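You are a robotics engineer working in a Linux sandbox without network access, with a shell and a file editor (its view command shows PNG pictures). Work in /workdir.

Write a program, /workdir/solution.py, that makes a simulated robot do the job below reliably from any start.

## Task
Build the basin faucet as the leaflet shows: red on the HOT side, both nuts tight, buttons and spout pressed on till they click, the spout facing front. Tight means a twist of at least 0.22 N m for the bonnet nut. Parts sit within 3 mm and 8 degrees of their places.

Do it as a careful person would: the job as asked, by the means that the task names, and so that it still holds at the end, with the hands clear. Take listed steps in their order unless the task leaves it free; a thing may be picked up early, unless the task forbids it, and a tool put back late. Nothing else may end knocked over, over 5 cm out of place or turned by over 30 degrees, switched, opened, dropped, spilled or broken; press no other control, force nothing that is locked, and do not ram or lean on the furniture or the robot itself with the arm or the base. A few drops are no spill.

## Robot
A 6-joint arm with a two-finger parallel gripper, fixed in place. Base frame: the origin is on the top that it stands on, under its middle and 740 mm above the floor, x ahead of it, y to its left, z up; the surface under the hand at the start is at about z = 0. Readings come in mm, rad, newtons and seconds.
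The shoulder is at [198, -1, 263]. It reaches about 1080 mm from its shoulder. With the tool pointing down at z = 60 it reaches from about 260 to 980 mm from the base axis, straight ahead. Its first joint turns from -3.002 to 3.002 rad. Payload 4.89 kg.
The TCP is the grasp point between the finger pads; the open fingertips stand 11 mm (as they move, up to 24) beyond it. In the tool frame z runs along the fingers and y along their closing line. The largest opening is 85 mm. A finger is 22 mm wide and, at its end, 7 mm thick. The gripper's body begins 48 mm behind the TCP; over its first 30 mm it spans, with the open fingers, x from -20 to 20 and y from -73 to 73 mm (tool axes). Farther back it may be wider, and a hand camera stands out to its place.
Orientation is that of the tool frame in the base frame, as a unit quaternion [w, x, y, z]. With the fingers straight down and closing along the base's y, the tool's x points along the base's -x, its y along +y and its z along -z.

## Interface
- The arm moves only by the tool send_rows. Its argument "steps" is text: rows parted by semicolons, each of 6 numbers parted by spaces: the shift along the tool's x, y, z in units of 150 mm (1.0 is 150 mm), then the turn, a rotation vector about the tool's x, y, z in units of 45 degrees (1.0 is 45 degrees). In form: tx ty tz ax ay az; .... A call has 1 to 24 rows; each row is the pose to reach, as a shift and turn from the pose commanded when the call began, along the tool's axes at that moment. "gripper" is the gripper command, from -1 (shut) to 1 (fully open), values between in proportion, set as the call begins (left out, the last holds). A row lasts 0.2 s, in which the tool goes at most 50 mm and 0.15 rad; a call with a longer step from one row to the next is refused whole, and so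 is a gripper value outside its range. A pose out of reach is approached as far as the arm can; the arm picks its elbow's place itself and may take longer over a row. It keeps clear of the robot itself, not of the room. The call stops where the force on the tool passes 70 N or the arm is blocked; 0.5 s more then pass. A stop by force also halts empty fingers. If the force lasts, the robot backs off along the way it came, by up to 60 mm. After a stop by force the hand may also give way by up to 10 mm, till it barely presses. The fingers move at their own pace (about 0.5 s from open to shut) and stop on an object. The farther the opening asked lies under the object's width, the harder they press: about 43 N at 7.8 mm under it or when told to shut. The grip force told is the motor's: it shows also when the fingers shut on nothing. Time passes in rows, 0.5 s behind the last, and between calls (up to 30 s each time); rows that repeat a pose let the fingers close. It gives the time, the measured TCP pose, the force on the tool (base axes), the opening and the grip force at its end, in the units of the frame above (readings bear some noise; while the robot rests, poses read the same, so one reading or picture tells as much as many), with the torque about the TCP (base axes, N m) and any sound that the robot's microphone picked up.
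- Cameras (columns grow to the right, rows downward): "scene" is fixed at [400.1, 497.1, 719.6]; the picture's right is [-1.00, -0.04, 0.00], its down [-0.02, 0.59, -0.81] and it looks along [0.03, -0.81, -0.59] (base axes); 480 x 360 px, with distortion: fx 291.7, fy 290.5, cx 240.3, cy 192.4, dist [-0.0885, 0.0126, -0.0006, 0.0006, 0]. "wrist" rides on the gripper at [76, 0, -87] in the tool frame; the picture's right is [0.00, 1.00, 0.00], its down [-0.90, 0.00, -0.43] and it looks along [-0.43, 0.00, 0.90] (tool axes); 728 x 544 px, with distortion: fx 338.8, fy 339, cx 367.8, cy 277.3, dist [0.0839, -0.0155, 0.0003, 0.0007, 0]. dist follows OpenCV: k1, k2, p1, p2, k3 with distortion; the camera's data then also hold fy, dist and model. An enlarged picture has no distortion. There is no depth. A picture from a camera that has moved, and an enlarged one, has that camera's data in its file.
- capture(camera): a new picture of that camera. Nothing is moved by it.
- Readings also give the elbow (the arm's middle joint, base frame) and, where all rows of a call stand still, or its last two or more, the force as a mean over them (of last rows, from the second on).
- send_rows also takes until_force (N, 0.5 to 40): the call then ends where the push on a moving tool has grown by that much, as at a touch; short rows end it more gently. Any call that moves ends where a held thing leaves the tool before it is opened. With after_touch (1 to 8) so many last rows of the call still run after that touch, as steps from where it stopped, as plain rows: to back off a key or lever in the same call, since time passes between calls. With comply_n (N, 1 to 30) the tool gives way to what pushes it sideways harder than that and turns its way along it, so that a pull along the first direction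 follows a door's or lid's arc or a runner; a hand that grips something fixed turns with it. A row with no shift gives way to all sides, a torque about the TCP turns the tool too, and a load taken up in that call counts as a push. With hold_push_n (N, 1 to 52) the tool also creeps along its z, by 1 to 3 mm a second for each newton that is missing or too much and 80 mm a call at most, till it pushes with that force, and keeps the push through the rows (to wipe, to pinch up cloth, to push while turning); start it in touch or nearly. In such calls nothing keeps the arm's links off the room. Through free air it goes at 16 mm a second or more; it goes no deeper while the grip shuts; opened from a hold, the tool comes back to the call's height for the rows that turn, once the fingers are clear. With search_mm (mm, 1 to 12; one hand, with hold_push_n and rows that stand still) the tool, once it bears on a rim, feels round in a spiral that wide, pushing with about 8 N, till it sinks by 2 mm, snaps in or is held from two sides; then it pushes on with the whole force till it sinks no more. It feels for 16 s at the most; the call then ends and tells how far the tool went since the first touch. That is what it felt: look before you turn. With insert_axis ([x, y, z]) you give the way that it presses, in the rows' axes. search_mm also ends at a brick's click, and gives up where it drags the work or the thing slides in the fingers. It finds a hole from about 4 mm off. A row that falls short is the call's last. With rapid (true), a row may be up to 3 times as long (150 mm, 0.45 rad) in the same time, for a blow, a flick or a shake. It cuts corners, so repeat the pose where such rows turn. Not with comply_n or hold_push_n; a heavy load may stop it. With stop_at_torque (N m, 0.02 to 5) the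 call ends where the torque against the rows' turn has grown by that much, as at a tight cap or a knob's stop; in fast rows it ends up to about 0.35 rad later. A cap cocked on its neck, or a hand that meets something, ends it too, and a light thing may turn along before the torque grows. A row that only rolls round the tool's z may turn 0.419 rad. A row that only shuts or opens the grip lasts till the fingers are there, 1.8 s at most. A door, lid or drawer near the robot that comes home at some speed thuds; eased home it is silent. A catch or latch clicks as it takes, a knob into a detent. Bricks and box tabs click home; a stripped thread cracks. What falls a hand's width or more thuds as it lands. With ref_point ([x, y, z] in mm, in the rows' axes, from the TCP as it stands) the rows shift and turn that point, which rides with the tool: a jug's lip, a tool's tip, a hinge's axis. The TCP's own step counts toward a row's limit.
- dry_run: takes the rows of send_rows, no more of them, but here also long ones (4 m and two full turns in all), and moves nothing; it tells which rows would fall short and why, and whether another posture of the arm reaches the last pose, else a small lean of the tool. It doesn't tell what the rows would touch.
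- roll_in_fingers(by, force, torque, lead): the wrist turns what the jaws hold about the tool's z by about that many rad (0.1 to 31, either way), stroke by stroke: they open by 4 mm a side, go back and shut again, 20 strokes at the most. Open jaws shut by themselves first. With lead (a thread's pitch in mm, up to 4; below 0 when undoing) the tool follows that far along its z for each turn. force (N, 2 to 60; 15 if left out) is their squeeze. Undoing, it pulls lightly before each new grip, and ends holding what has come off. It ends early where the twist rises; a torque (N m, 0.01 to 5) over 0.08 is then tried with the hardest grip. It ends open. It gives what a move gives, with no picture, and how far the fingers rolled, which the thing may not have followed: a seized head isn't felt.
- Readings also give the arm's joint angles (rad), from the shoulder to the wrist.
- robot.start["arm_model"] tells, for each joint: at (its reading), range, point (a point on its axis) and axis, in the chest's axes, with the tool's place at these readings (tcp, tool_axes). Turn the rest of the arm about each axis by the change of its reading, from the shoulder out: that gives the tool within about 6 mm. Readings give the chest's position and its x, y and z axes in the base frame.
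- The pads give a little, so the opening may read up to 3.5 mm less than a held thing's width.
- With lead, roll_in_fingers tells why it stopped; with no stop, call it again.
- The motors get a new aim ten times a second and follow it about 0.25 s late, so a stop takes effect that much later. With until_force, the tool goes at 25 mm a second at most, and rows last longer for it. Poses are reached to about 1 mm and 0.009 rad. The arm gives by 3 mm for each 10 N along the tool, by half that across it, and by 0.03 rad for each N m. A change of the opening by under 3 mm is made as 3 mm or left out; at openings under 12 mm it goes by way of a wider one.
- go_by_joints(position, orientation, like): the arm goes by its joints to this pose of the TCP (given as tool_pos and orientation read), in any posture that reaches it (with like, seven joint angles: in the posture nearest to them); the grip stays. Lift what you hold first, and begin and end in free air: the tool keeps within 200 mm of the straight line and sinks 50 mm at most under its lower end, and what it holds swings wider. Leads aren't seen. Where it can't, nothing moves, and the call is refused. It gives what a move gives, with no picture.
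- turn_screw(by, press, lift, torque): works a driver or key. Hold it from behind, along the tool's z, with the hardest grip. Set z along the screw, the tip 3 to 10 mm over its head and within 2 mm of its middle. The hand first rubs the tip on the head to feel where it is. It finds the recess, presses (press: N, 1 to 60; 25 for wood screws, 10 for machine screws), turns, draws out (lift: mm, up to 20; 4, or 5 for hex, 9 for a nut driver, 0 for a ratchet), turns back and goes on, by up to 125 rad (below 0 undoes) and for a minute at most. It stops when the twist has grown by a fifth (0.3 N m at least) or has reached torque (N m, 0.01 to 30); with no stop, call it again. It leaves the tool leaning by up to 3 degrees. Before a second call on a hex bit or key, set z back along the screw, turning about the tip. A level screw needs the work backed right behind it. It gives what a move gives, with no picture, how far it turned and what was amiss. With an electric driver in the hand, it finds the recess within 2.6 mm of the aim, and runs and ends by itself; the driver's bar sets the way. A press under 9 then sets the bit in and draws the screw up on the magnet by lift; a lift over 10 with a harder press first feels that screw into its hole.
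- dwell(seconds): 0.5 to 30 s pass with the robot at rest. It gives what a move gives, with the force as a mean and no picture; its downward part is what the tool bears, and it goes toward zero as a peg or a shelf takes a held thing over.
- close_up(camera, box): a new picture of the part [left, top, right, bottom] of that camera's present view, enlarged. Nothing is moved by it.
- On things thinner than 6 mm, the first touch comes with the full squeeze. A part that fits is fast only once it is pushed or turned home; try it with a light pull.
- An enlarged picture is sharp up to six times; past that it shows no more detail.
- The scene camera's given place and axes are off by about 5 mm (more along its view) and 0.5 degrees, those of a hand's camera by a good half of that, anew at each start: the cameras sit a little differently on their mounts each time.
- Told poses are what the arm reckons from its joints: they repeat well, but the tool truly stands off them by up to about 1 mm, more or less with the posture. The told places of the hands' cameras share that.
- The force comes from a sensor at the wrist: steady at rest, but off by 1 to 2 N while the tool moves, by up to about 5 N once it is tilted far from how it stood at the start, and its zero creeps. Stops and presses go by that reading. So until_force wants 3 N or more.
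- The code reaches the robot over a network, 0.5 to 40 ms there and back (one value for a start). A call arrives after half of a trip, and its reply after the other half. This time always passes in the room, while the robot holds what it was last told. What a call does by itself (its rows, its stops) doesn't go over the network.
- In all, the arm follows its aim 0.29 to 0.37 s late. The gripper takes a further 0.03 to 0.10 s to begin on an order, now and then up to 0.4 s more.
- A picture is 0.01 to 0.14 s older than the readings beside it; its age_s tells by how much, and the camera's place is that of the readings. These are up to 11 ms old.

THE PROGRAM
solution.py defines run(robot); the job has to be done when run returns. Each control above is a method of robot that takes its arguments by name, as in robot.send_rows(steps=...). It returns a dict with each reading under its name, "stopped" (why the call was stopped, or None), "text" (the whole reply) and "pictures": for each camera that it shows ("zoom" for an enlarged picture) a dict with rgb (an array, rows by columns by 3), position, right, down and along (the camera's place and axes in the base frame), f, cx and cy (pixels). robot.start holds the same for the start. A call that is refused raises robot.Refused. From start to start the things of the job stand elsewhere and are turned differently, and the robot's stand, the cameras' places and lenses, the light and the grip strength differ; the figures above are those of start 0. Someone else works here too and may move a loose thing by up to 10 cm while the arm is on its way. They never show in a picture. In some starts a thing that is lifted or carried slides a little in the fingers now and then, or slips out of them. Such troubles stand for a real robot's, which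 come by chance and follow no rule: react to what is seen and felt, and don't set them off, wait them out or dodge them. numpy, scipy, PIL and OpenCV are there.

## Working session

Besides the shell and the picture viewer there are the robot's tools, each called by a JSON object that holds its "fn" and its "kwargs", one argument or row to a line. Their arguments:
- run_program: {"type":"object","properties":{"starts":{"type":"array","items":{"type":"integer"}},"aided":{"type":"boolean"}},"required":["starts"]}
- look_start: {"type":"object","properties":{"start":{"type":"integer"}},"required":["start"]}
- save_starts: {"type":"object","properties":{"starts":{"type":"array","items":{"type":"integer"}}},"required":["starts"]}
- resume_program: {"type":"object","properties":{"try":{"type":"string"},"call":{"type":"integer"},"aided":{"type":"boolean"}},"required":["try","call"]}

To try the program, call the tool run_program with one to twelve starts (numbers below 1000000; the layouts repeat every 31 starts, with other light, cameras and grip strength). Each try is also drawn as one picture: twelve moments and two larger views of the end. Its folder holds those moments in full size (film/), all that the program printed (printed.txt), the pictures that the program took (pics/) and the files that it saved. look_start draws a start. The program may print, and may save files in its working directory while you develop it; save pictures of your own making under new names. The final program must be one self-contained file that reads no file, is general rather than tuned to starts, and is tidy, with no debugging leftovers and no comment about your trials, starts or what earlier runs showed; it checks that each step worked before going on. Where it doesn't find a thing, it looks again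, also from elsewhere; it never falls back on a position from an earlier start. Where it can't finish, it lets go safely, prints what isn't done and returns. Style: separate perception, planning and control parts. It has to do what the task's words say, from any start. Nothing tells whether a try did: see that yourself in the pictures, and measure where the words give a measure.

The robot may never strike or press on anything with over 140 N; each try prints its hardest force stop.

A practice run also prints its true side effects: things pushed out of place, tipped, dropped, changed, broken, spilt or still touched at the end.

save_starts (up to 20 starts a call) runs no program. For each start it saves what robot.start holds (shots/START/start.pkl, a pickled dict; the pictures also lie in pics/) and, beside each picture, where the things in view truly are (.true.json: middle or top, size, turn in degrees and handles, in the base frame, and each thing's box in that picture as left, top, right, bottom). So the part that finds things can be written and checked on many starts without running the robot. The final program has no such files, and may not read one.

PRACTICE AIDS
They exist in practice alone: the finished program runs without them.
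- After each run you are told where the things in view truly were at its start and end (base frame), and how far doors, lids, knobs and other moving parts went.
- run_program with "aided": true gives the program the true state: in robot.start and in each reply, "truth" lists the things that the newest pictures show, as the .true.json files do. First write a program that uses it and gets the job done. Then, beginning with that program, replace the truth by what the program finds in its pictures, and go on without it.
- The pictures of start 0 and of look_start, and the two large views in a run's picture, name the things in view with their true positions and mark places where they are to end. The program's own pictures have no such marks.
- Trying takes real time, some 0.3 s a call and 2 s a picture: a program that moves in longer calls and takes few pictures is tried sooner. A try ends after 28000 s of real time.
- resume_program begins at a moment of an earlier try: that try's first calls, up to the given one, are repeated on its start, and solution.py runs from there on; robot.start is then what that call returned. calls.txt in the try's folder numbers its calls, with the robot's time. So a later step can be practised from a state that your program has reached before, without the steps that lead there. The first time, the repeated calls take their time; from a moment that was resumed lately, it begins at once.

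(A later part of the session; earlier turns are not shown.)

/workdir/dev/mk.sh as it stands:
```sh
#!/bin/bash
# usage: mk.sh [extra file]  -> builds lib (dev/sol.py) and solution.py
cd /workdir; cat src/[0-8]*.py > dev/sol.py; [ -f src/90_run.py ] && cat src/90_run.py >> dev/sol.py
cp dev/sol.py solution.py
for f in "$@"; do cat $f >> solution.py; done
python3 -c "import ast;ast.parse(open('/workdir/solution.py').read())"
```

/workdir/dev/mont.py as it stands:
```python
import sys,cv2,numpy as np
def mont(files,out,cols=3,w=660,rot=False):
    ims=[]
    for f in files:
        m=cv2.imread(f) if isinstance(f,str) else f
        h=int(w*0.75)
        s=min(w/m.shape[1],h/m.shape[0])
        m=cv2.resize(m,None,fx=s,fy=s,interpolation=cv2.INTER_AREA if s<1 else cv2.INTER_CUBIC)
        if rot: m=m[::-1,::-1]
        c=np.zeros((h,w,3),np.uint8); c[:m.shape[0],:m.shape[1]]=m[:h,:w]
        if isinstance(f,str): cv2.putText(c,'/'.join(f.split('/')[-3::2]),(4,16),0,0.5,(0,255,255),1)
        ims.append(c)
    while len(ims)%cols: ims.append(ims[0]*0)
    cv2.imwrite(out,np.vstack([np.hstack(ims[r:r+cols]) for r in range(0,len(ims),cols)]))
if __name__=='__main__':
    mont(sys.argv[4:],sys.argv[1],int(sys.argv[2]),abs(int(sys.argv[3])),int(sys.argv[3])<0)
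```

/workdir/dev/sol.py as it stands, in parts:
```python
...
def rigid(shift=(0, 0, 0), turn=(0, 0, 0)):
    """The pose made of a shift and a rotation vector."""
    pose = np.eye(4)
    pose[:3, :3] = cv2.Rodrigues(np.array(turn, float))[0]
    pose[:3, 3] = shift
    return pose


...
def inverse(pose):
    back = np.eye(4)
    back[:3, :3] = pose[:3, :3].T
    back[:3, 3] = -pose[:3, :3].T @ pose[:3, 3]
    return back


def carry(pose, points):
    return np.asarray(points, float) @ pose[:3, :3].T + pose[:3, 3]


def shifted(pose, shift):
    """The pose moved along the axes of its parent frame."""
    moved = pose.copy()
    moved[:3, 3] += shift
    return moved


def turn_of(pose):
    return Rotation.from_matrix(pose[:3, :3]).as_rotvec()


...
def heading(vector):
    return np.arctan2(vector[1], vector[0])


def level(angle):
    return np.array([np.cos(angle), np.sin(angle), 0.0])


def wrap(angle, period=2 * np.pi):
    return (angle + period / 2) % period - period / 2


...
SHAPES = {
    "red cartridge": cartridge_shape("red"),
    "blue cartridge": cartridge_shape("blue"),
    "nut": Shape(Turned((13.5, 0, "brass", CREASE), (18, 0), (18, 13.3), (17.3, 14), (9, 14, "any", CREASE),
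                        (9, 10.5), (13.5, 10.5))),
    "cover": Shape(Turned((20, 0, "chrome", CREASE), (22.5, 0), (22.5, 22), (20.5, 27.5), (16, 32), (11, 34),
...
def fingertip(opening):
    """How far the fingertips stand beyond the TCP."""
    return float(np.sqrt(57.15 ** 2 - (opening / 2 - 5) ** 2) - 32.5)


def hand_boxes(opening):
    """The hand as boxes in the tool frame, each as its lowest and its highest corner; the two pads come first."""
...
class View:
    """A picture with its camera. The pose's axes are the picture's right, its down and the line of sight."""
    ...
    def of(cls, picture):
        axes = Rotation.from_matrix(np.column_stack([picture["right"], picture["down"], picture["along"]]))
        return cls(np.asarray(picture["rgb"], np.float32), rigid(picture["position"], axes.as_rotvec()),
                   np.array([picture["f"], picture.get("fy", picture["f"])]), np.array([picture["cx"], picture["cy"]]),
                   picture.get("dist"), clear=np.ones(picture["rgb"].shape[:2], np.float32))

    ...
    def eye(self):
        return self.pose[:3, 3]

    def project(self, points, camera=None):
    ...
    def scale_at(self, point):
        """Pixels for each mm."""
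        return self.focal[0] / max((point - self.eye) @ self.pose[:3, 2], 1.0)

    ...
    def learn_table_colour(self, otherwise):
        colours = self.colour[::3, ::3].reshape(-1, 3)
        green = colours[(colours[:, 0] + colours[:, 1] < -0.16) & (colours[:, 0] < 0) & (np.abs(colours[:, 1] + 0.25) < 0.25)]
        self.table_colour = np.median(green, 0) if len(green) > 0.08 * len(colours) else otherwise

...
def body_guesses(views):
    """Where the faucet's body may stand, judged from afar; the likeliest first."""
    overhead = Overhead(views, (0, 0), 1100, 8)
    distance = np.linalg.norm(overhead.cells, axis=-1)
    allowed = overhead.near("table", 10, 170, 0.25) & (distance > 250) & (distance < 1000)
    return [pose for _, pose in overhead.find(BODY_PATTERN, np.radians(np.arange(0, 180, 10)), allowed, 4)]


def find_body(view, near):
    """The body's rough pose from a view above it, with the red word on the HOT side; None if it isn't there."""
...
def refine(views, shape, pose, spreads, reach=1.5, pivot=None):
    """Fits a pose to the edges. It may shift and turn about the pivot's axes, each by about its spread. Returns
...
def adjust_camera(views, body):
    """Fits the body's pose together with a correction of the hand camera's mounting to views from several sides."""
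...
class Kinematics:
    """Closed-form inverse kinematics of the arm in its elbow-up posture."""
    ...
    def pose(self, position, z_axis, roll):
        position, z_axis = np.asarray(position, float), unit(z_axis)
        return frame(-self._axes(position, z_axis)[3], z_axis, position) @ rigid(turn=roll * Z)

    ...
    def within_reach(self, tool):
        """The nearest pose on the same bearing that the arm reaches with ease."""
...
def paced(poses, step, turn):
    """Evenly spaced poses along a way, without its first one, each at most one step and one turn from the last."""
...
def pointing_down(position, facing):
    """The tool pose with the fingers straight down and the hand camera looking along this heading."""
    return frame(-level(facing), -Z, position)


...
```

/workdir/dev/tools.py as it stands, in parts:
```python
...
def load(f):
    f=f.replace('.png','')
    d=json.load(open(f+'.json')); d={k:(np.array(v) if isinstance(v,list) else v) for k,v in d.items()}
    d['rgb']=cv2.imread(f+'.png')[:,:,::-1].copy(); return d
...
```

```bash
cd /workdir && head -24 runs/009_start7/printed.txt; python3 - <<'E'
import pickle,glob,numpy as np
from scipy.spatial.transform import Rotation as R
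np.set_printoptions(suppress=True,linewidth=200,precision=3)
log=pickle.load(open('runs/008_start31/log.pkl','rb'))
for r,p in log:
    w,x,y,z=r['orientation']; Rm=R.from_quat([x,y,z,w])
    Rc=np.column_stack([p['right'],p['down'],p['along']])
    print(r['tool_pos'], r['orientation'], Rm.as_euler('xyz',degrees=True), Rm.as_rotvec(degrees=True), (Rm.as_matrix().T@Rc)[:,2])
E
```

```text
x 1 [ 0.03 -0.09 -0.    0.    0.    0.  ]
x 2 [0. 0. 0. 0. 0. 0.]
x 3 [ 0.03 -0.09 -0.    0.    0.    0.  ]
x 4 [ 0.03 -0.09 -0.    0.    0.    0.  ]
x 5 [ 0.03 -0.09 -0.    0.    0.    0.  ]
x 6 [ 0.03 -0.09 -0.    0.    0.    0.  ]
x 7 [0. 0. 0. 0. 0. 0.]
x 8 [ 1.44  0.73 -0.1   0.    0.    0.  ]
x 9 [ 1.34  0.7  -0.1   0.    0.    0.  ]
x 10 [ 1.34  0.7  -0.1   0.    0.    0.  ]
x 11 [ 1.34  0.7  -0.1   0.    0.    0.  ]
x 12 [ 1.34  0.7  -0.1   0.    0.    0.  ]
x 13 [ 1.34  0.7  -0.1   0.    0.    0.  ]
x 14 [ 1.34  0.7  -0.1   0.    0.    0.  ]
y 1 [ 1.34  0.7  -0.1   0.    0.    0.  ]
y 2 [ 1.34  0.7  -0.1   0.    0.    0.  ]
y 3 [ 1.34  0.7  -0.1   0.    0.    0.  ]
y 4 [ 1.34  0.7  -0.1   0.    0.    0.  ]
y 5 [ 1.34  0.7  -0.1   0.    0.    0.  ]
y 6 [ 1.34  0.7  -0.1   0.    0.    0.  ]
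y 7 [ 1.34  0.7  -0.1   0.    0.    0.  ]
y 8 [ 1.34  0.7  -0.1   0.    0.    0.  ]
y 9 [1.64 1.65 0.3  0.   0.   0.  ]
y 10 [1.64 1.65 0.2  0.   0.   0.  ]
[548.8, -258.2, 229.4] [-0.001, 0.357, 0.934, 0.0] [-179.959   -0.107  138.164] [ -64.225 -168.029   -0.   ] [-0.427  0.001  0.904]
[548.8, -258.3, 229.6] [-0.001, 0.357, 0.934, 0.001] [179.934  -0.148 138.164] [ -64.225 -168.029   -0.18 ] [-0.428  0.     0.904]
[548.8, -258.3, 229.6] [-0.001, 0.357, 0.934, 0.001] [179.934  -0.148 138.164] [ -64.225 -168.029   -0.18 ] [-0.428  0.     0.904]
[548.7, -258.2, 230.4] [-0.001, 0.357, 0.934, 0.001] [179.934  -0.148 138.164] [ -64.225 -168.029   -0.18 ] [-0.429 -0.     0.903]
[548.9, -258.3, 229.4] [0.003, 0.357, 0.934, -0.004] [-179.695    0.485  138.165] [ 64.143 167.814  -0.719] [-0.429  0.002  0.904]
[549.0, -257.2, 230.3] [-0.002, 0.357, 0.934, 0.001] [179.975  -0.255 138.164] [ -64.184 -167.922   -0.18 ] [-0.428  0.001  0.904]
[549.7, -258.5, 230.3] [0.001, 0.357, 0.934, 0.002] [179.745   0.025 138.164] [ 64.225 168.029   0.36 ] [-0.431  0.001  0.903]
[549.9, -257.3, 229.2] [0.001, 0.357, 0.934, 0.002] [179.745   0.025 138.164] [ 64.225 168.029   0.36 ] [-0.43   0.001  0.903]
[549.9, -258.3, 230.5] [-0.002, 0.357, 0.934, -0.004] [-179.49    -0.05   138.163] [ -64.184 -167.921    0.719] [-0.428  0.002  0.904]
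[549.1, -257.3, 230.3] [0.002, 0.357, 0.934, 0.001] [179.811   0.173 138.163] [ 64.184 167.922   0.18 ] [-0.429  0.002  0.904]
[548.6, -258.2, 229.2] [-0.002, 0.357, 0.934, 0.001] [179.975  -0.255 138.164] [ -64.184 -167.922   -0.18 ] [-0.427  0.001  0.904]
[548.6, -258.2, 200.5] [0.0, 0.357, 0.934, -0.002] [-179.786    0.082  138.164] [ 64.266 168.136  -0.36 ] [-0.429  0.002  0.903]
[550.1, -257.6, 228.7] [0.002, 0.357, 0.934, 0.002] [179.704   0.132 138.163] [ 64.184 167.922   0.36 ] [-0.428  0.001  0.904]
[548.3, -257.1, 230.5] [-0.001, 0.657, 0.754, 0.0] [-179.925   -0.086   97.865] [-118.175 -135.622   -0.   ] [-0.428  0.     0.904]
[549.0, -257.8, 230.2] [0.002, 0.875, 0.484, -0.001] [179.855   0.211  57.897] [157.309  87.014  -0.18 ] [-0.43   0.     0.903]
[550.0, -257.7, 229.9] [-0.002, 0.988, 0.155, 0.0] [-179.774   -0.036   17.832] [-177.599  -27.862   -0.   ] [-0.431  0.001  0.902]
[548.6, -258.1, 230.4] [0.002, 0.981, -0.193, 0.003] [179.841  -0.382 -22.26 ] [176.389 -34.702   0.539] [-0.432 -0.002  0.902]
[548.9, -258.4, 230.4] [-0.001, 0.016, 1.0, 0.002] [179.773  -0.118 178.167] [  -2.878 -179.862   -0.36 ] [-0.429  0.001  0.903]
[548.9, -258.4, 230.1] [0.002, -0.331, 0.944, 0.001] [ 179.968    0.254 -141.355] [-59.483 169.645   0.18 ] [-0.43   0.002  0.903]
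[549.1, -257.7, 229.9] [0.002, -0.632, 0.775, 0.002] [ 179.967    0.322 -101.607] [-113.612  139.319    0.36 ] [-0.43   0.002  0.903]
[548.5, -257.3, 230.0] [0.001, 0.859, -0.511, 0.001] [179.96   -0.157 -61.495] [154.599 -91.967   0.18 ] [-0.433  0.     0.901]
[549.0, -258.5, 329.9] [0.0, 0.859, -0.511, 0.0] [180.      0.    -61.495] [154.697 -92.026   0.   ] [-0.431  0.001  0.902]
[548.3, -257.3, 280.1] [-0.001, 0.859, -0.512, 0.003] [-179.726   -0.237  -61.594] [-154.519   92.1     -0.54 ] [-0.432  0.     0.902]
[549.2, -258.0, 200.0] [0.0, 0.861, -0.508, -0.002] [179.884   0.197 -61.082] [155.027 -91.468  -0.36 ] [-0.432  0.001  0.902]
```

```bash
cd /workdir && cat > src/70_arm.py <<'E'
# =====================================================================================================================
# Control: the arm and the gripper
# =====================================================================================================================

MOST_OPENING = 85.0
AIM_STEP, AIM_TURN = 1.0, 0.009


class Arm:
    """Moves the tool and keeps the latest readings. Rows count from the commanded pose, which the arm follows in
    steps of a millimetre and half a degree, so that pose is tracked beside the measured one."""

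    def __init__(self, robot):
        self.robot = robot
        self.kinematics = Kinematics(robot.start)
        self.note(robot.start)
        self.aim = self.pose

    def note(self, reply):
        w, x, y, z = reply["orientation"]
        self.pose = rigid(reply["tool_pos"], Rotation.from_quat([x, y, z, w]).as_rotvec())
        self.opening = reply["width"]
        self.force = np.array(reply["wrist_force"])
        self.reply = reply
        return reply

    def rows(self, poses, opening=None, **options):
        """One call through these poses."""
        steps = [inverse(self.aim) @ pose for pose in poses]
        text = "; ".join(" ".join(f"{value:.6f}" for value in (*step[:3, 3] / 150, *turn_of(step) / (np.pi / 4)))
                         for step in steps)
        if opening is not None:
            options["gripper"] = float(np.clip(2 * opening / MOST_OPENING - 1, -1, 1))
        self.note(self.robot.send_rows(steps=text, **options))
        if self.reply["stopped"] or "hold_push_n" in options or "comply_n" in options:
            self.aim = self.pose
        else:
            self.aim = poses[-1]
            if np.linalg.norm(self.force) < 4:
                self.correct_aim()
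        return self.reply

    def correct_aim(self):
        shift, turn = self.pose[:3, 3] - self.aim[:3, 3], turn_of(self.pose @ inverse(self.aim))
        shift, turn = (off - np.clip(off, -most, most) for off, most in ((shift, 0.7 * AIM_STEP), (turn, 0.7 * AIM_TURN)))
        self.aim = rigid(self.aim[:3, 3] + shift, turn) @ shifted(self.aim, -self.aim[:3, 3])

    def follow(self, poses, **options):
        """Goes through the poses; tells whether nothing stopped it."""
        for first in range(0, len(poses), 24):
            if self.rows(poses[first:first + 24], **options)["stopped"]:
                return False
        return True

    def line(self, end, step=35.0, turn=0.12, **options):
        return self.follow(paced([self.aim, end], step, turn), **options)

    def sweep(self, end, **options):
        return self.follow(self.kinematics.sweep(self.aim, end), **options)

    def grip(self, opening):
        self.rows([self.aim], opening)
        return self.opening
E
cat > dev/ex.py <<'E'
import pickle, os
np.set_printoptions(suppress=True,linewidth=200,precision=2)
DEFC=np.array([-0.13,-0.26,4.9])
class Ex:
    def __init__(s, robot, state=None):
        s.robot=robot; s.log=[]
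        if state:
            st=pickle.load(open(state,'rb')); s.__dict__.update(st)
            start=dict(s.start0); start.update({k:v for k,v in robot.start.items()})
            class R: pass
            robot_start=robot.start
            s.arm=Arm.__new__(Arm); s.arm.robot=robot; s.arm.kinematics=Kinematics(s.start0)
            s.arm.note(robot.dwell(seconds=0.5)); s.arm.aim=s.arm.pose
        else:
            s.arm=Arm(robot); s.start0={k:v for k,v in robot.start.items()}
            s.truth={}
            for t in robot.start.get('truth',[]): s.truth[(t['name'],tuple(t['centre']))]=t
            s.truth=list(s.truth.values())
            s.mount=np.eye(4)
        s.kin=s.arm.kinematics
        s.wide0=s.start0['pictures']['wrist']
        w,x,y,z=s.start0['orientation']
        s.told=inverse(rigid(s.start0['tool_pos'],Rotation.from_quat([x,y,z,w]).as_rotvec()))@View.of(s.wide0).pose
        sv=View.of(s.start0['pictures']['scene']); sv.learn_table_colour(DEFC); s.sv=sv
    def save(s):
        pickle.dump({k:getattr(s,k) for k in ('start0','truth','mount','body')}, open('state.pkl','wb'))
        pickle.dump(s.log, open('log.pkl','wb'))
    def view(s, tag, pic):
        s.log.append((tag,{k: v for k, v in s.arm.reply.items() if k not in ('pictures', 'truth')},dict(pic)))
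        v=View.of(pic); v.pose=v.pose@s.mount if tag=='wide' or True else v.pose; v.table_colour=s.sv.table_colour; return v
    def wide(s, tag='wide'):
        v=s.view(tag,s.robot.capture(camera='wrist')['pictures']['wrist']); v.learn_table_colour(s.sv.table_colour); return v
    def zoom(s, tag, point, radius):
        v = View.of(s.wide0); v.pose = s.arm.pose @ s.told
        c = v.project(point); h = max(radius * v.scale_at(point) * 1.1, 45)
        box = [max(0, c[0]-h*4/3), max(0, c[1]-h), min(728, c[0]+h*4/3), min(544, c[1]+h)]
        r = s.robot.close_up(camera='wrist', box=[float(b) for b in box]); s.last=r
        return s.view(tag, r['pictures']['zoom'])
    def say(s, tag):
        r=s.arm.reply
        extra=[l for l in r['text'].split('\n') if not l.split(':')[0] in ('time','tool_pos','orientation','wrist_force','moment','width','gripper_force','joint angles','elbow','chest position','chest axes',"joints allow a turn about the tool's z of")]
        print(tag, f"t{r['time']}", carry(inverse(s.body),s.arm.pose[:3,3]) if hasattr(s,'body') else '', 'tilt',(1000*s.arm.pose[:2,2]).round(0),'F',r['wrist_force'],'M',r['moment'],'w',r['width'],'g',r['gripper_force'], '|'.join(extra)[:400])
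    def calibrate(s):
        arm,kin=s.arm,s.kin
        g = body_guesses([s.sv])[0]
        arm.line(shifted(arm.aim, (360-arm.pose[2,3])*Z))
        f = heading(g[:3,3]-kin.shoulder)
        arm.sweep(kin.within_reach(pointing_down(g[:3,3] + 360*Z + 20*level(f), f)))
        body = find_body(s.wide(), g[:3,3]); views=[]
        for z, d, roll in ((360, 0, 0.0), (230, 0, 0.0), (230, 0, 2.1), (230, 0, -2.1), (300, 90, -1.0)):
            arm.sweep(kin.pose(carry(body, [d,0,z]), -Z, roll)); views.append(s.zoom('calib', body[:3,3]+60*Z, 90))
        err,s.mount,s.body=adjust_camera(views,body)
        print('calib',err,s.mount[:3,3],turn_of(s.mount)*1000,s.body[:3,3],turn_of(s.body)*1000)
    def thing(s,name,k=0):
        return np.array([t for t in s.truth if t['name']==name][k]['centre'],float)
    def locate(s,kind,c,tool,yaw=0):
        sh=SHAPES[kind]; p=rigid([c[0],c[1],0],yaw*Z)
        v=s.zoom('loc',carry(p,sh.middle),sh.radius+10)
        q,p=refine([v],sh,p,(3,3,0.01,0.001,0.001,0.1 if kind=='handle' else 1e-4),2.0)
        print('loc',kind,round(q,2),p[:3,3]-[c[0],c[1],0],turn_of(p)[2]); return p
    def pick(s,kind,c,tip_z,width,facing,squeeze=0,yaw=0):
        arm=s.arm; z=tip_z+fingertip(width)
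        arm.line(shifted(arm.aim,(230-arm.aim[2,3])*Z))
        arm.sweep(pointing_down([c[0],c[1],230],facing),opening=min(85,width+24))
        arm.line(pointing_down([c[0],c[1],130],facing))
        p=s.locate(kind,c,arm.pose,yaw)
        arm.line(pointing_down([p[0,3],p[1,3],z],facing),step=20); s.say('down')
        arm.grip(squeeze); s.say('grip')
        held=inverse(arm.pose)@p; held[1,3]=0
        arm.line(shifted(arm.aim,(230-arm.aim[2,3])*Z)); s.say('up')
        return s.inhand(kind,held)
    def inhand(s,kind,held):
        sh=SHAPES[kind]; arm=s.arm; p=arm.pose@held
        v=s.zoom('held',carry(p,sh.middle),sh.radius+8)
        for b in hand_boxes(arm.opening)[:10]: 
            pass
        q,p2=refine([v],sh,p,(1,1,0.05,0.005,0.005,0.03 if kind=='handle' else 1e-4),1.5)
        h2=inverse(arm.pose)@p2
        print('held',kind,round(q,2),held[:3,3],h2[:3,3],h2[:3,2]*1000); return h2
    def over(s,held,target,facing,height):
        """tool pose placing the part origin at target+height"""
        t=pointing_down([0,0,0],facing); t[:3,3]=target+height*Z-t[:3,:3]@held[:3,3]; return t
E
cat > dev/e1.py <<'E'
def run(robot):
    e=Ex(robot); arm=e.arm; e.calibrate(); e.save()
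    back=heading(e.body[:3,1])
    c=e.thing('valve cartridge',0)
    v=e.wide()
    held=e.pick('red cartridge',c,31,17,back)
    tgt=carry(e.body,[-52,0,64])
    arm.sweep(e.over(held,tgt,back,110)); arm.line(e.over(held,tgt,back,12)); e.say('over')
    v=e.zoom('over',tgt+15*Z,45)
    arm.line(e.over(held,tgt,back,3)); e.say('near')
    arm.line(e.over(held,tgt,back,-28),step=5,until_force=6); e.say('in')
    e.zoom('in',tgt+15*Z,45)
    arm.grip(40); e.say('open')
    arm.line(shifted(arm.aim,70*Z)); e.zoom('after',tgt+15*Z,45)
    print([t for t in e.last.get('truth',[]) if 'cartr' in t['name']], carry(e.body,[-52,0,0]))
    # nut
    c=e.thing('bonnet nut',1)
    held=e.pick('nut',c,2,36,back)
    arm.sweep(e.over(held,tgt,back,110)); arm.line(e.over(held,tgt,back,52)); e.say('over')
    e.zoom('over',tgt+50*Z,45)
    arm.line(e.over(held,tgt,back,-10),step=5,until_force=5); e.say('on')
    e.zoom('on',tgt+15*Z,45)
    e.save()
E
dev/mk.sh dev/ex.py dev/e1.py
```

```text
(no output)
```

{"fn": "run_program", "kwargs": {
  "starts": [7],
  "aided": true
}}

```text
start 7: the program ran to its end; ended at 56 s after 45 calls; force stops 0; side effects: faucet nut1 is still touched; picture: runs/010_start7/film.png
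truly, at the start (base frame, mm): valve cartridge middle [813.0, -169.0, 37.0], turned -164.0 degrees; trim cover middle [518.0, -86.0, 17.0], turned 45.0 degrees; cross handle middle [253.0, -316.0, 9.0], turned -171.0 degrees; valve cartridge middle [835.0, -439.0, 37.0], turned -3.0 degrees; trim cover middle [343.0, -266.0, 17.0], turned 129.0 degrees; cross handle middle [278.0, -141.0, 9.0], turned -83.0 degrees; spout seal middle [881.0, 14.0, 5.0], turned 174.0 degrees; lift rod middle [725.0, -292.0, 63.0], turned 156.0 degrees; bonnet nut middle [689.0, -26.0, 7.0], turned -7.0 degrees; index button middle [420.0, -276.0, 8.0], turned 106.0 degrees; bonnet nut middle [731.0, -109.0, 7.0], turned -131.0 degrees; index button middle [478.0, -250.0, 8.0], turned -161.0 degrees; swan spout middle [659.0, -308.0, 98.0], turned -24.0 degrees; valve rack middle [749.0, -302.0, 22.0], turned 156.0 degrees; leaflet middle [526.0, -504.0, 133.0], turned 179.0 degrees
truly, at the end (base frame, mm): valve cartridge middle [602.0, -160.0, 75.0], turned -164.0 degrees; trim cover middle [518.0, -86.0, 17.0], turned 45.0 degrees; cross handle middle [253.0, -316.0, 9.0], turned -171.0 degrees; valve cartridge middle [835.0, -439.0, 37.0], turned -3.0 degrees; trim cover middle [343.0, -266.0, 17.0], turned 129.0 degrees; cross handle middle [278.0, -141.0, 9.0], turned -83.0 degrees; bonnet nut middle [689.0, -26.0, 7.0], turned -7.0 degrees; index button middle [420.0, -276.0, 8.0], turned 106.0 degrees; bonnet nut middle [602.0, -160.0, 68.0], turned -134.0 degrees; index button middle [478.0, -250.0, 8.0], turned -161.0 degrees; swan spout middle [659.0, -308.0, 98.0], turned -24.0 degrees; valve rack middle [749.0, -302.0, 22.0], turned 156.0 degrees; leaflet middle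 [526.0, -504.0, 133.0], turned 179.0 degrees
calib 0.13792107767381634 [ 0.26 -1.17  0.9 ] [-1.96  5.97  9.65] [ 549.4  -159.9     0.02] [  -0.01    0.78 3138.61]
loc red cartridge 0.88 [-0.65 -0.1  -0.  ] 1.5683172874554477e-10
down t31.2 [-263.23    8.75   55.57] tilt [-1.  1.] F [-0.6, 0.1, 0.2] M [-0.02, -0.08, 0.02] w 40.6 g 0.1 
grip t32.1 [-263.23    8.75   55.77] tilt [-1.  1.] F [-0.1, -0.4, 1.1] M [0.05, -0.02, 0.0] w 16.6 g 30.8 mean force: [-0.07, -0.16, 0.79]
up t33.8 [-262.83    8.54  229.67] tilt [-4.  1.] F [0.5, 0.3, -0.4] M [-0.07, 0.08, -0.01] w 16.6 g 30.9 
held red cartridge 0.66 [ 0.22  0.   55.8 ] [-0.04 -0.78 55.8 ] [   3.11    4.59 -999.98]
over t37.0 [-53.    -0.09 131.28] tilt [-1.  1.] F [0.2, 0.3, -0.7] M [-0.05, 0.03, 0.04] w 16.6 g 30.9 
near t37.8 [-53.     0.01 123.08] tilt [-1.  1.] F [0.4, 0.3, -0.1] M [-0.07, 0.05, 0.03] w 16.6 g 30.4 
in t39.8 [-52.8    0.09  93.78] tilt [1. 1.] F [-0.7, 0.3, 3.6] M [0.04, 0.09, 0.02] w 16.6 g 31.0 
open t40.8 [-52.8   -0.01  92.18] tilt [1. 1.] F [-0.2, 0.1, 0.3] M [-0.03, -0.04, 0.01] w 40.3 g 0.0 mean force: [-0.05, 0.24, 0.93]
[{'name': 'valve cartridge', 'centre': [602.0, -160.0, 75.0], 'size': [25.0, 25.0, 74.0], 'yaw': -164.0, 'tilt': 0, 'foot_top_z': [38.0, 112.0]}, {'name': 'valve cartridge', 'centre': [835.0, -439.0, 37.0], 'size': [25.0, 25.0, 74.0], 'yaw': -3.0, 'tilt': 0, 'foot_top_z': [0.0, 74.0]}] [ 601.4  -160.05    0.02]
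loc nut 0.92 [-0.78  0.26  0.  ] -8.316514517410842e-11
down t47.3 [-180.75  -52.22   24.5 ] tilt [0. 3.] F [-0.6, 0.1, 0.5] M [-0.05, -0.06, 0.01] w 60.5 g 0.1 
grip t48.8 [-180.95  -51.92   24.7 ] tilt [1. 1.] F [-0.9, 0.3, -0.5] M [-0.07, -0.09, 0.02] w 35.2 g 30.4 mean force: [-0.54, 0.08, -0.09]
up t50.6 [-180.75  -51.62  230.3 ] tilt [1. 1.] F [0.1, -0.8, -0.5] M [0.1, 0.0, 0.0] w 35.2 g 30.9 
held nut 0.69 [-0.27  0.   24.7 ] [-0.37 -0.46 24.68] [   6.33    1.38 -999.98]
over t53.1 [-52.5   -0.48 140.78] tilt [1. 1.] F [0.4, -0.3, 0.4] M [0.05, 0.08, 0.01] w 35.2 g 31.0 
on t56.3 [-52.4   -0.51  86.18] tilt [0. 3.] F [-0.1, 0.1, 0.2] M [-0.02, 0.05, 0.0] w 34.9 g 30.7 stopped in row 13: the force on the tool changed by as much as was asked; the commanded pose now lies on the row's line, as far along as the tool got
```

```bash
cd /workdir && ls runs/010_start7/pics/*zoom.png | tail -9 > /tmp/f; python3 dev/mont.py v/a.png 3 560 $(cat /tmp/f); tail -3 runs/010_start7/calls.txt
```

```text
43 53.1 s close_up
44 56.3 s send_rows
45 56.3 s close_up
```

View /workdir/v/a.png

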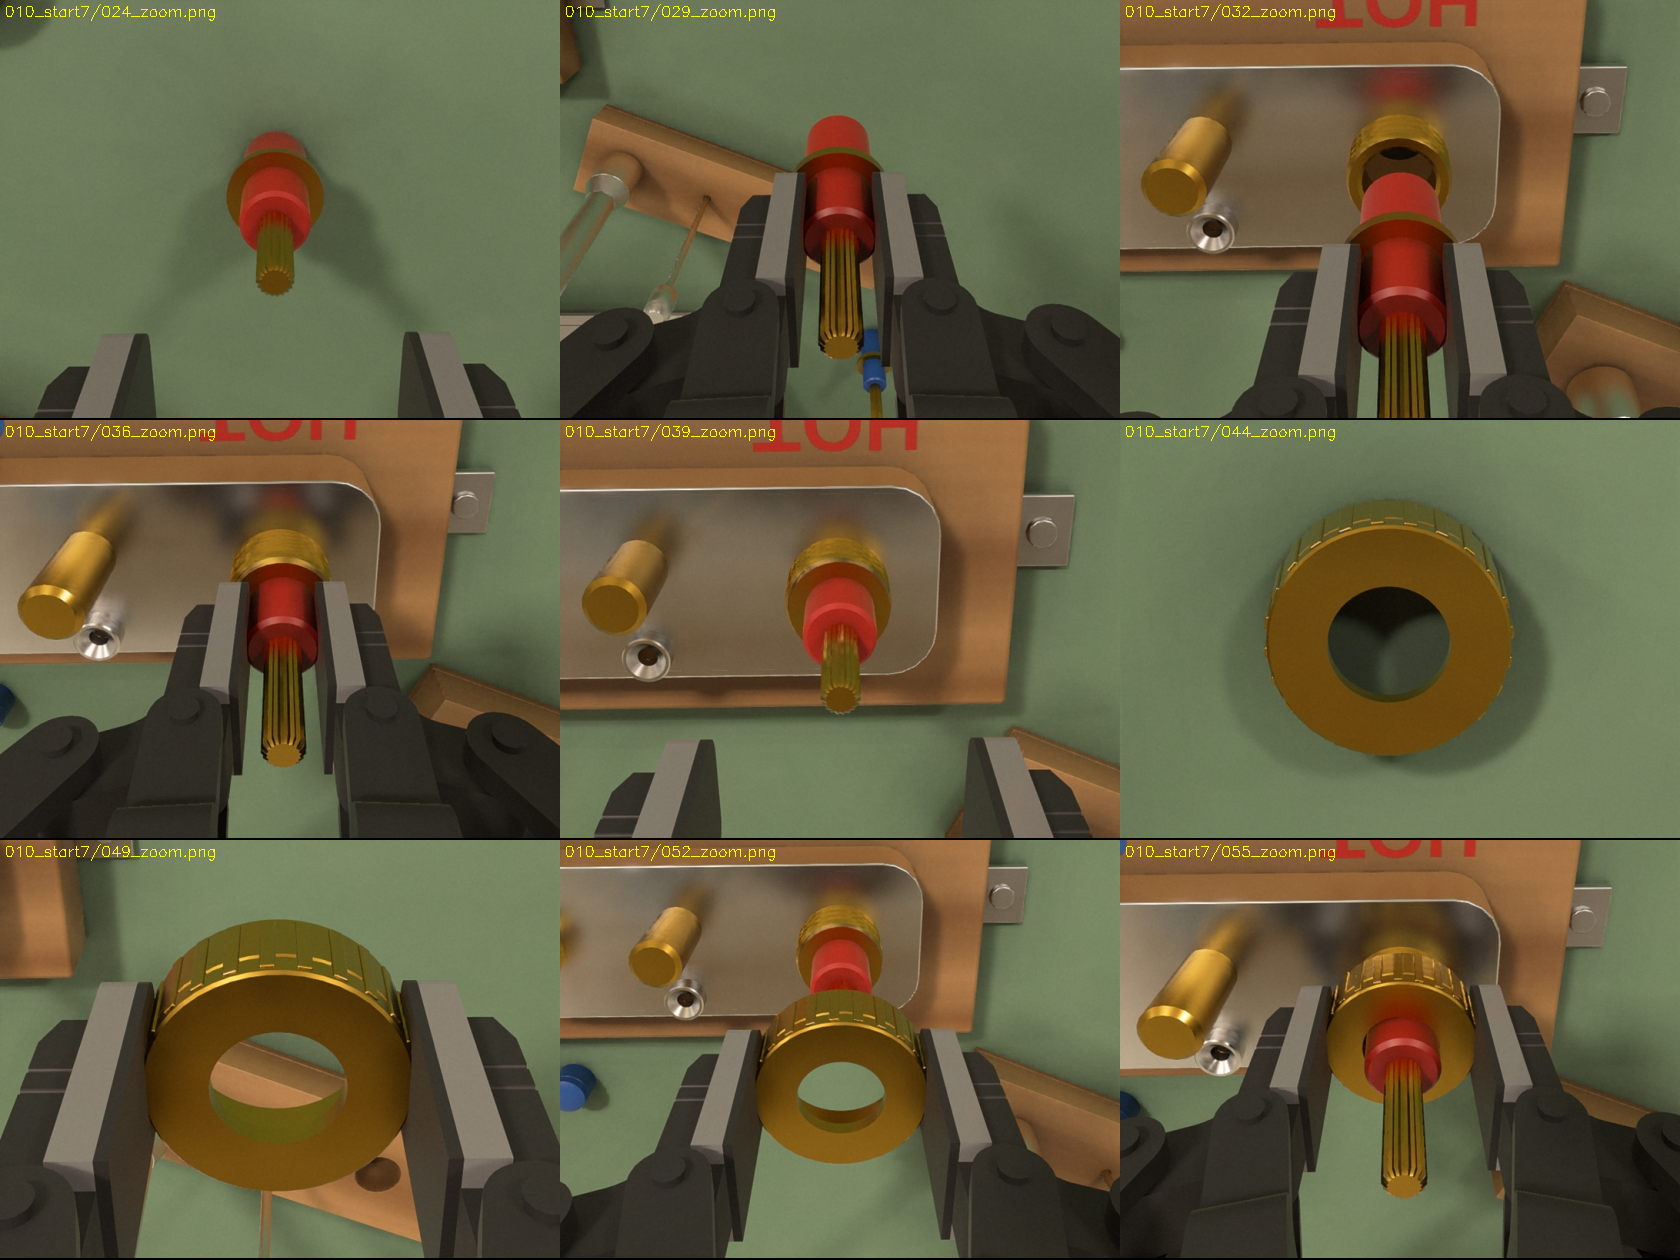

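```bash
cd /workdir && cp runs/010_start7/state.pkl dev/state7.pkl && cat > dev/e2.py <<'E'
def run(robot):
    e=Ex(robot,'/workdir/dev/state7.pkl'); arm=e.arm
    tgt=carry(e.body,[-52,0,64]); e.say('start')
    for k in range(6):
        r=arm.note(robot.roll_in_fingers(by=6.3,lead=1.5,torque=0.33)); arm.aim=arm.pose; e.say('roll'); print(r['joint angles'][6], {k:v for k,v in r.items() if k not in ('pictures','text','truth') and k not in robot.start})
        e.zoom('on',tgt+15*Z,45)
        print([(t['centre'],t['yaw'],t['tilt'],t['foot_top_z']) for t in e.last.get('truth',[]) if t['centre'][2]>50 and t['name'] in('bonnet nut','valve cartridge')])
E
dev/mk.sh dev/ex.py dev/e2.py
```

```text
(no output)
```

{"fn": "resume_program", "kwargs": {
  "try": "010_start7",
  "call": 45,
  "aided": true
}}

```text
start 7: the program ran to its end; ended at 189 s after 13 calls; force stops 0; side effects: none; picture: runs/011_start7/film.png
truly, at the start (base frame, mm): valve cartridge middle [813.0, -169.0, 37.0], turned -164.0 degrees; trim cover middle [518.0, -86.0, 17.0], turned 45.0 degrees; cross handle middle [253.0, -316.0, 9.0], turned -171.0 degrees; valve cartridge middle [835.0, -439.0, 37.0], turned -3.0 degrees; trim cover middle [343.0, -266.0, 17.0], turned 129.0 degrees; cross handle middle [278.0, -141.0, 9.0], turned -83.0 degrees; spout seal middle [881.0, 14.0, 5.0], turned 174.0 degrees; lift rod middle [725.0, -292.0, 63.0], turned 156.0 degrees; bonnet nut middle [689.0, -26.0, 7.0], turned -7.0 degrees; index button middle [420.0, -276.0, 8.0], turned 106.0 degrees; bonnet nut middle [731.0, -109.0, 7.0], turned -131.0 degrees; index button middle [478.0, -250.0, 8.0], turned -161.0 degrees; swan spout middle [659.0, -308.0, 98.0],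 turned -24.0 degrees; valve rack middle [749.0, -302.0, 22.0], turned 156.0 degrees; leaflet middle [526.0, -504.0, 133.0], turned 179.0 degrees
truly, at the end (base frame, mm): valve cartridge middle [602.0, -160.0, 75.0], turned -164.0 degrees; trim cover middle [518.0, -86.0, 17.0], turned 45.0 degrees; cross handle middle [253.0, -316.0, 9.0], turned -171.0 degrees; valve cartridge middle [835.0, -439.0, 37.0], turned -3.0 degrees; trim cover middle [343.0, -266.0, 17.0], turned 129.0 degrees; cross handle middle [278.0, -141.0, 9.0], turned -83.0 degrees; lift rod middle [725.0, -292.0, 63.0], turned 156.0 degrees; bonnet nut middle [689.0, -26.0, 7.0], turned -7.0 degrees; bonnet nut middle [602.0, -160.0, 64.0], turned -136.0 degrees; index button middle [478.0, -250.0, 8.0], turned -161.0 degrees; swan spout middle [659.0, -308.0, 98.0], turned -24.0 degrees; valve rack middle [749.0, -302.0, 22.0], turned 156.0 degrees; leaflet middle [526.0, -504.0, 133.0], turned 179.0 degrees
start t57.3 [-52.3   -0.61  86.18] tilt [0. 3.] F [0.1, -0.1, -0.3] M [0.0, 0.08, 0.02] w 34.9 g 31.0 mean force: [0.02, -0.03, -0.09]
roll t86.0 [-52.4    0.09  84.08] tilt [ 1. -1.] F [-0.4, -0.8, -0.1] M [0.12, -0.07, 0.02] w 51.8 g 0.1 mean force: [-0.17, -0.79, -0.11]|fingers rolled: 6.301|strokes: 4
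1.07 {'mean force': [-0.17, -0.79, -0.11], 'fingers rolled': 6.301, 'strokes': 4}
[([602.0, -160.0, 75.0], -164.0, 0, [38.0, 112.0]), ([602.0, -160.0, 67.0], -136.0, 0, [60.0, 74.0])]
roll t115.3 [-52.3    0.29  83.68] tilt [ 7. -4.] F [-0.2, 0.0, 0.3] M [-0.03, -0.03, 0.0] w 51.8 g 0.0 mean force: [-0.28, 0.09, 0.08]|fingers rolled: 6.301|strokes: 4
1.087 {'mean force': [-0.28, 0.09, 0.08], 'fingers rolled': 6.301, 'strokes': 4}
[([602.0, -160.0, 75.0], -164.0, 0, [38.0, 112.0]), ([602.0, -160.0, 65.0], -137.0, 0, [58.0, 72.0])]
roll t152.5 [-52.8   -0.11  82.38] tilt [ 4. -7.] F [0.0, 0.1, -0.4] M [-0.03, 0.02, -0.02] w 51.8 g 0.1 mean force: [0.14, 0.21, -0.26]|fingers rolled: 5.48|strokes: 5|stopped: the twist at the wrist rose to the torque asked for
0.021 {'mean force': [0.14, 0.21, -0.26], 'fingers rolled': 5.48, 'strokes': 5}
[([602.0, -160.0, 75.0], -164.0, 0, [38.0, 112.0]), ([602.0, -160.0, 64.0], -135.0, 0, [57.0, 71.0])]
roll t164.7 [-52.7   -0.11  82.38] tilt [ 6. -8.] F [-0.1, 0.3, 0.1] M [-0.06, 0.0, -0.01] w 52.5 g 0.1 mean force: [-0.06, 0.33, 0.15]|fingers rolled: 0.0|strokes: 2|stopped: the twist at the wrist rose to the torque asked for
0.026 {'mean force': [-0.06, 0.33, 0.15], 'fingers rolled': 0.0, 'strokes': 2}
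[([602.0, -160.0, 75.0], -164.0, 0, [38.0, 112.0]), ([602.0, -160.0, 64.0], -135.0, 0, [57.0, 71.0])]
roll t176.8 [-52.6   -0.21  82.38] tilt [ 6. -8.] F [0.1, 0.0, 0.2] M [-0.02, 0.01, 0.0] w 52.5 g 0.0 mean force: [0.0, 0.12, 0.05]|fingers rolled: 0.0|strokes: 2|stopped: the twist at the wrist rose to the torque asked for
0.023 {'mean force': [0.0, 0.12, 0.05], 'fingers rolled': 0.0, 'strokes': 2}
[([602.0, -160.0, 75.0], -164.0, 0, [38.0, 112.0]), ([602.0, -160.0, 64.0], -135.0, 0, [57.0, 71.0])]
roll t189.0 [-52.6   -0.21  82.38] tilt [ 7. -6.] F [0.8, 0.0, 0.0] M [0.0, 0.12, 0.0] w 52.5 g 0.0 mean force: [0.73, -0.08, -0.16]|fingers rolled: 0.0|strokes: 2|stopped: the twist at the wrist rose to the torque asked for
0.04 {'mean force': [0.73, -0.08, -0.16], 'fingers rolled': 0.0, 'strokes': 2}
[([602.0, -160.0, 75.0], -164.0, 0, [38.0, 112.0]), ([602.0, -160.0, 64.0], -136.0, 0, [57.0, 71.0])]
```

```bash
cd /workdir; tail -14 runs/011_start7/calls.txt; python3 - <<'E'
import pickle
log=pickle.load(open('runs/010_start7/log.pkl','rb'))
print(log[-1][1]['joint angles'])
E
cat > dev/e3.py <<'E'
def run(robot):
    e=Ex(robot,'/workdir/dev/state7.pkl'); arm=e.arm
    back=heading(e.body[:3,1])
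    tgt=carry(e.body,[-52,0,0]); e.say('start')
    def tr(): print([(t['name'],t['centre'],t['yaw'],t['tilt'],t['foot_top_z']) for t in e.last.get('truth',[]) if np.hypot(*(np.array(t['centre'])-tgt)[:2])<30])
    arm.line(shifted(arm.aim,80*Z))
    held=e.pick('cover',e.thing('trim cover',1),4,45,back)
    arm.sweep(e.over(held,tgt,back,180)); arm.line(e.over(held,tgt,back,116)); e.say('over')
    e.zoom('over',tgt+114*Z,45)
    arm.line(e.over(held,tgt,back,46),step=5,until_force=5); e.say('on')
    e.zoom('on',tgt+80*Z,45); tr()
    arm.grip(65); arm.line(shifted(arm.aim,70*Z)); e.zoom('after',tgt+80*Z,45); tr()
    # handle, diagonal
    t=[t for t in e.truth if t['name']=='cross handle'][0]
    yaw=np.radians(t['yaw']); f=back+wrap(yaw+np.pi/4-back,np.pi/2)
    held=e.pick('handle',np.array(t['centre']),3,40,f,yaw=yaw)
    f2=back+np.pi/4
    arm.sweep(e.over(held,tgt,f2,180)); arm.line(e.over(held,tgt,f2,116)); e.say('over')
    e.zoom('over',tgt+114*Z,45)
    arm.line(e.over(held,tgt,f2,80),step=5,until_force=5); e.say('on')
    e.zoom('on',tgt+100*Z,45); tr()
    e.save()
E
dev/mk.sh dev/ex.py dev/e3.py
```

```text
45 56.3 s close_up
46 57.3 s dwell
47 86.0 s roll_in_fingers
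48 86.0 s close_up
49 115.3 s roll_in_fingers
50 115.3 s close_up
51 152.5 s roll_in_fingers
52 152.5 s close_up
53 164.7 s roll_in_fingers
54 164.7 s close_up
55 176.8 s roll_in_fingers
56 176.8 s close_up
57 189.0 s roll_in_fingers
58 189.0 s close_up
[-0.527, 0.503, 0.0, 1.967, 2.47, 1.569, 1.049]
```

{"fn": "resume_program", "kwargs": {
  "try": "011_start7",
  "call": 52,
  "aided": true
}}

```text
start 7: the program ran to its end; ended at 189 s after 31 calls; force stops 0; side effects: faucet cross0 is still touched; picture: runs/012_start7/film.png
truly, at the start (base frame, mm): valve cartridge middle [813.0, -169.0, 37.0], turned -164.0 degrees; trim cover middle [518.0, -86.0, 17.0], turned 45.0 degrees; cross handle middle [253.0, -316.0, 9.0], turned -171.0 degrees; valve cartridge middle [835.0, -439.0, 37.0], turned -3.0 degrees; trim cover middle [343.0, -266.0, 17.0], turned 129.0 degrees; cross handle middle [278.0, -141.0, 9.0], turned -83.0 degrees; spout seal middle [881.0, 14.0, 5.0], turned 174.0 degrees; lift rod middle [725.0, -292.0, 63.0], turned 156.0 degrees; bonnet nut middle [689.0, -26.0, 7.0], turned -7.0 degrees; index button middle [420.0, -276.0, 8.0], turned 106.0 degrees; bonnet nut middle [731.0, -109.0, 7.0], turned -131.0 degrees; index button middle [478.0, -250.0, 8.0], turned -161.0 degrees; swan spout middle [659.0, -308.0, 98.0], turned -24.0 degrees; valve rack middle [749.0, -302.0, 22.0], turned 156.0 degrees; leaflet middle [526.0, -504.0, 133.0], turned 179.0 degrees
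truly, at the end (base frame, mm): valve cartridge middle [602.0, -160.0, 75.0], turned -164.0 degrees; trim cover middle [518.0, -86.0, 17.0], turned 45.0 degrees; cross handle middle [602.0, -160.0, 119.0], turned -90.0 degrees; valve cartridge middle [835.0, -439.0, 37.0], turned -3.0 degrees; trim cover middle [602.0, -160.0, 67.0], turned 130.0 degrees; cross handle middle [278.0, -141.0, 9.0], turned -83.0 degrees; lift rod middle [725.0, -292.0, 63.0], turned 156.0 degrees; bonnet nut middle [689.0, -26.0, 7.0], turned -7.0 degrees; index button middle [420.0, -276.0, 8.0], turned 106.0 degrees; bonnet nut middle [602.0, -160.0, 64.0], turned -135.0 degrees; index button middle [478.0, -250.0, 8.0], turned -161.0 degrees; swan spout middle [659.0, -308.0, 98.0], turned -24.0 degrees; valve rack middle [749.0, -302.0, 22.0], turned 156.0 degrees; leaflet middle [526.0, -504.0, 133.0], turned 179.0 degrees
start t153.5 [-52.7    0.09  82.28] tilt [ 4. -7.] F [0.1, 0.2, -0.2] M [-0.04, 0.03, -0.02] w 51.8 g 0.1 mean force: [0.13, 0.22, -0.26]
loc cover 0.69 [-0.95  0.49 -0.  ] 8.436474521892774e-10
down t161.2 [206.48 106.43  26.13] tilt [-1. -1.] F [0.3, 0.2, -0.2] M [-0.05, 0.06, 0.03] w 69.1 g 0.0 
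grip t163.0 [206.48 106.53  26.23] tilt [-1. -4.] F [0.3, -0.5, -0.1] M [0.04, 0.04, 0.03] w 44.5 g 31.0 mean force: [0.34, -0.23, 0.12]
up t164.8 [206.78 105.64 230.63] tilt [-4. -1.] F [0.6, -0.3, -0.7] M [0.03, 0.09, -0.02] w 44.5 g 31.0 
held cover 0.54 [ 0.4  0.  26.3] [ 0.41 -0.45 26.29] [  -1.29   -5.66 -999.98]
over t168.2 [-52.7    0.02 141.58] tilt [-1.  1.] F [1.1, -0.1, -0.9] M [0.02, 0.15, 0.02] w 44.5 g 30.9 
on t171.8 [-52.6    0.59  75.98] tilt [-3.  0.] F [0.2, -0.5, 0.3] M [0.06, 0.0, 0.01] w 44.5 g 30.5 stopped in row 14: the force on the tool changed by as much as was asked; the commanded pose now lies on the row's line, as far along as the tool got
[('valve cartridge', [602.0, -160.0, 75.0], -164.0, 0, [38.0, 112.0]), ('trim cover', [602.0, -160.0, 67.0], 130.0, 0, [50.0, 84.0]), ('bonnet nut', [602.0, -160.0, 64.0], -135.0, 0, [57.0, 71.0])]
[('valve cartridge', [602.0, -160.0, 75.0], -164.0, 0, [38.0, 112.0]), ('trim cover', [602.0, -160.0, 67.0], 130.0, 0, [50.0, 84.0]), ('bonnet nut', [602.0, -160.0, 64.0], -135.0, 0, [57.0, 71.0])]
loc handle 0.66 [ 0.08  0.42 -0.  ] -2.9793858714419748
down t180.7 [296.23 156.4   24.9 ] tilt [ 1. -2.] F [0.0, 0.2, -0.3] M [-0.04, 0.0, 0.01] w 65.3 g 0.1 
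grip t182.3 [296.23 156.4   25.2 ] tilt [ 0. -4.] F [0.3, 0.0, -0.2] M [0.0, 0.04, 0.02] w 36.8 g 30.5 mean force: [0.02, 0.17, 0.07]
up t184.1 [296.43 155.9  229.5 ] tilt [ 1. -2.] F [0.6, -0.6, -1.4] M [0.07, 0.06, 0.01] w 36.8 g 30.9 
held handle 0.46 [ 0.16  0.   25.3 ] [ 0.72 -0.33 25.31] [  -5.1     2.41 -999.98]
over t188.1 [-51.5    0.22 140.48] tilt [-3. -3.] F [0.3, -1.0, -0.7] M [0.12, 0.03, 0.03] w 36.8 g 31.0 
on t189.3 [-52.5    0.12 134.78] tilt [-3. -3.] F [0.0, 0.3, -0.9] M [-0.05, 0.01, 0.0] w 36.8 g 30.8 stopped in row 4: the force on the tool changed by as much as was asked; the commanded pose now lies on the row's line, as far along as the tool got
[('valve cartridge', [602.0, -160.0, 75.0], -164.0, 0, [38.0, 112.0]), ('cross handle', [602.0, -160.0, 119.0], -90.0, 1, [109.0, 128.0]), ('trim cover', [602.0, -160.0, 67.0], 130.0, 0, [50.0, 84.0]), ('bonnet nut', [602.0, -160.0, 64.0], -135.0, 0, [57.0, 71.0])]
```

```bash
cd /workdir; d=$(ls -d runs/012*); ls $d/pics/*zoom.png | tail -9 > /tmp/f; python3 dev/mont.py v/a.png 3 520 $(cat /tmp/f); tail -3 $d/calls.txt
```

```text
81 188.1 s close_up
82 189.3 s send_rows
83 189.3 s close_up
```

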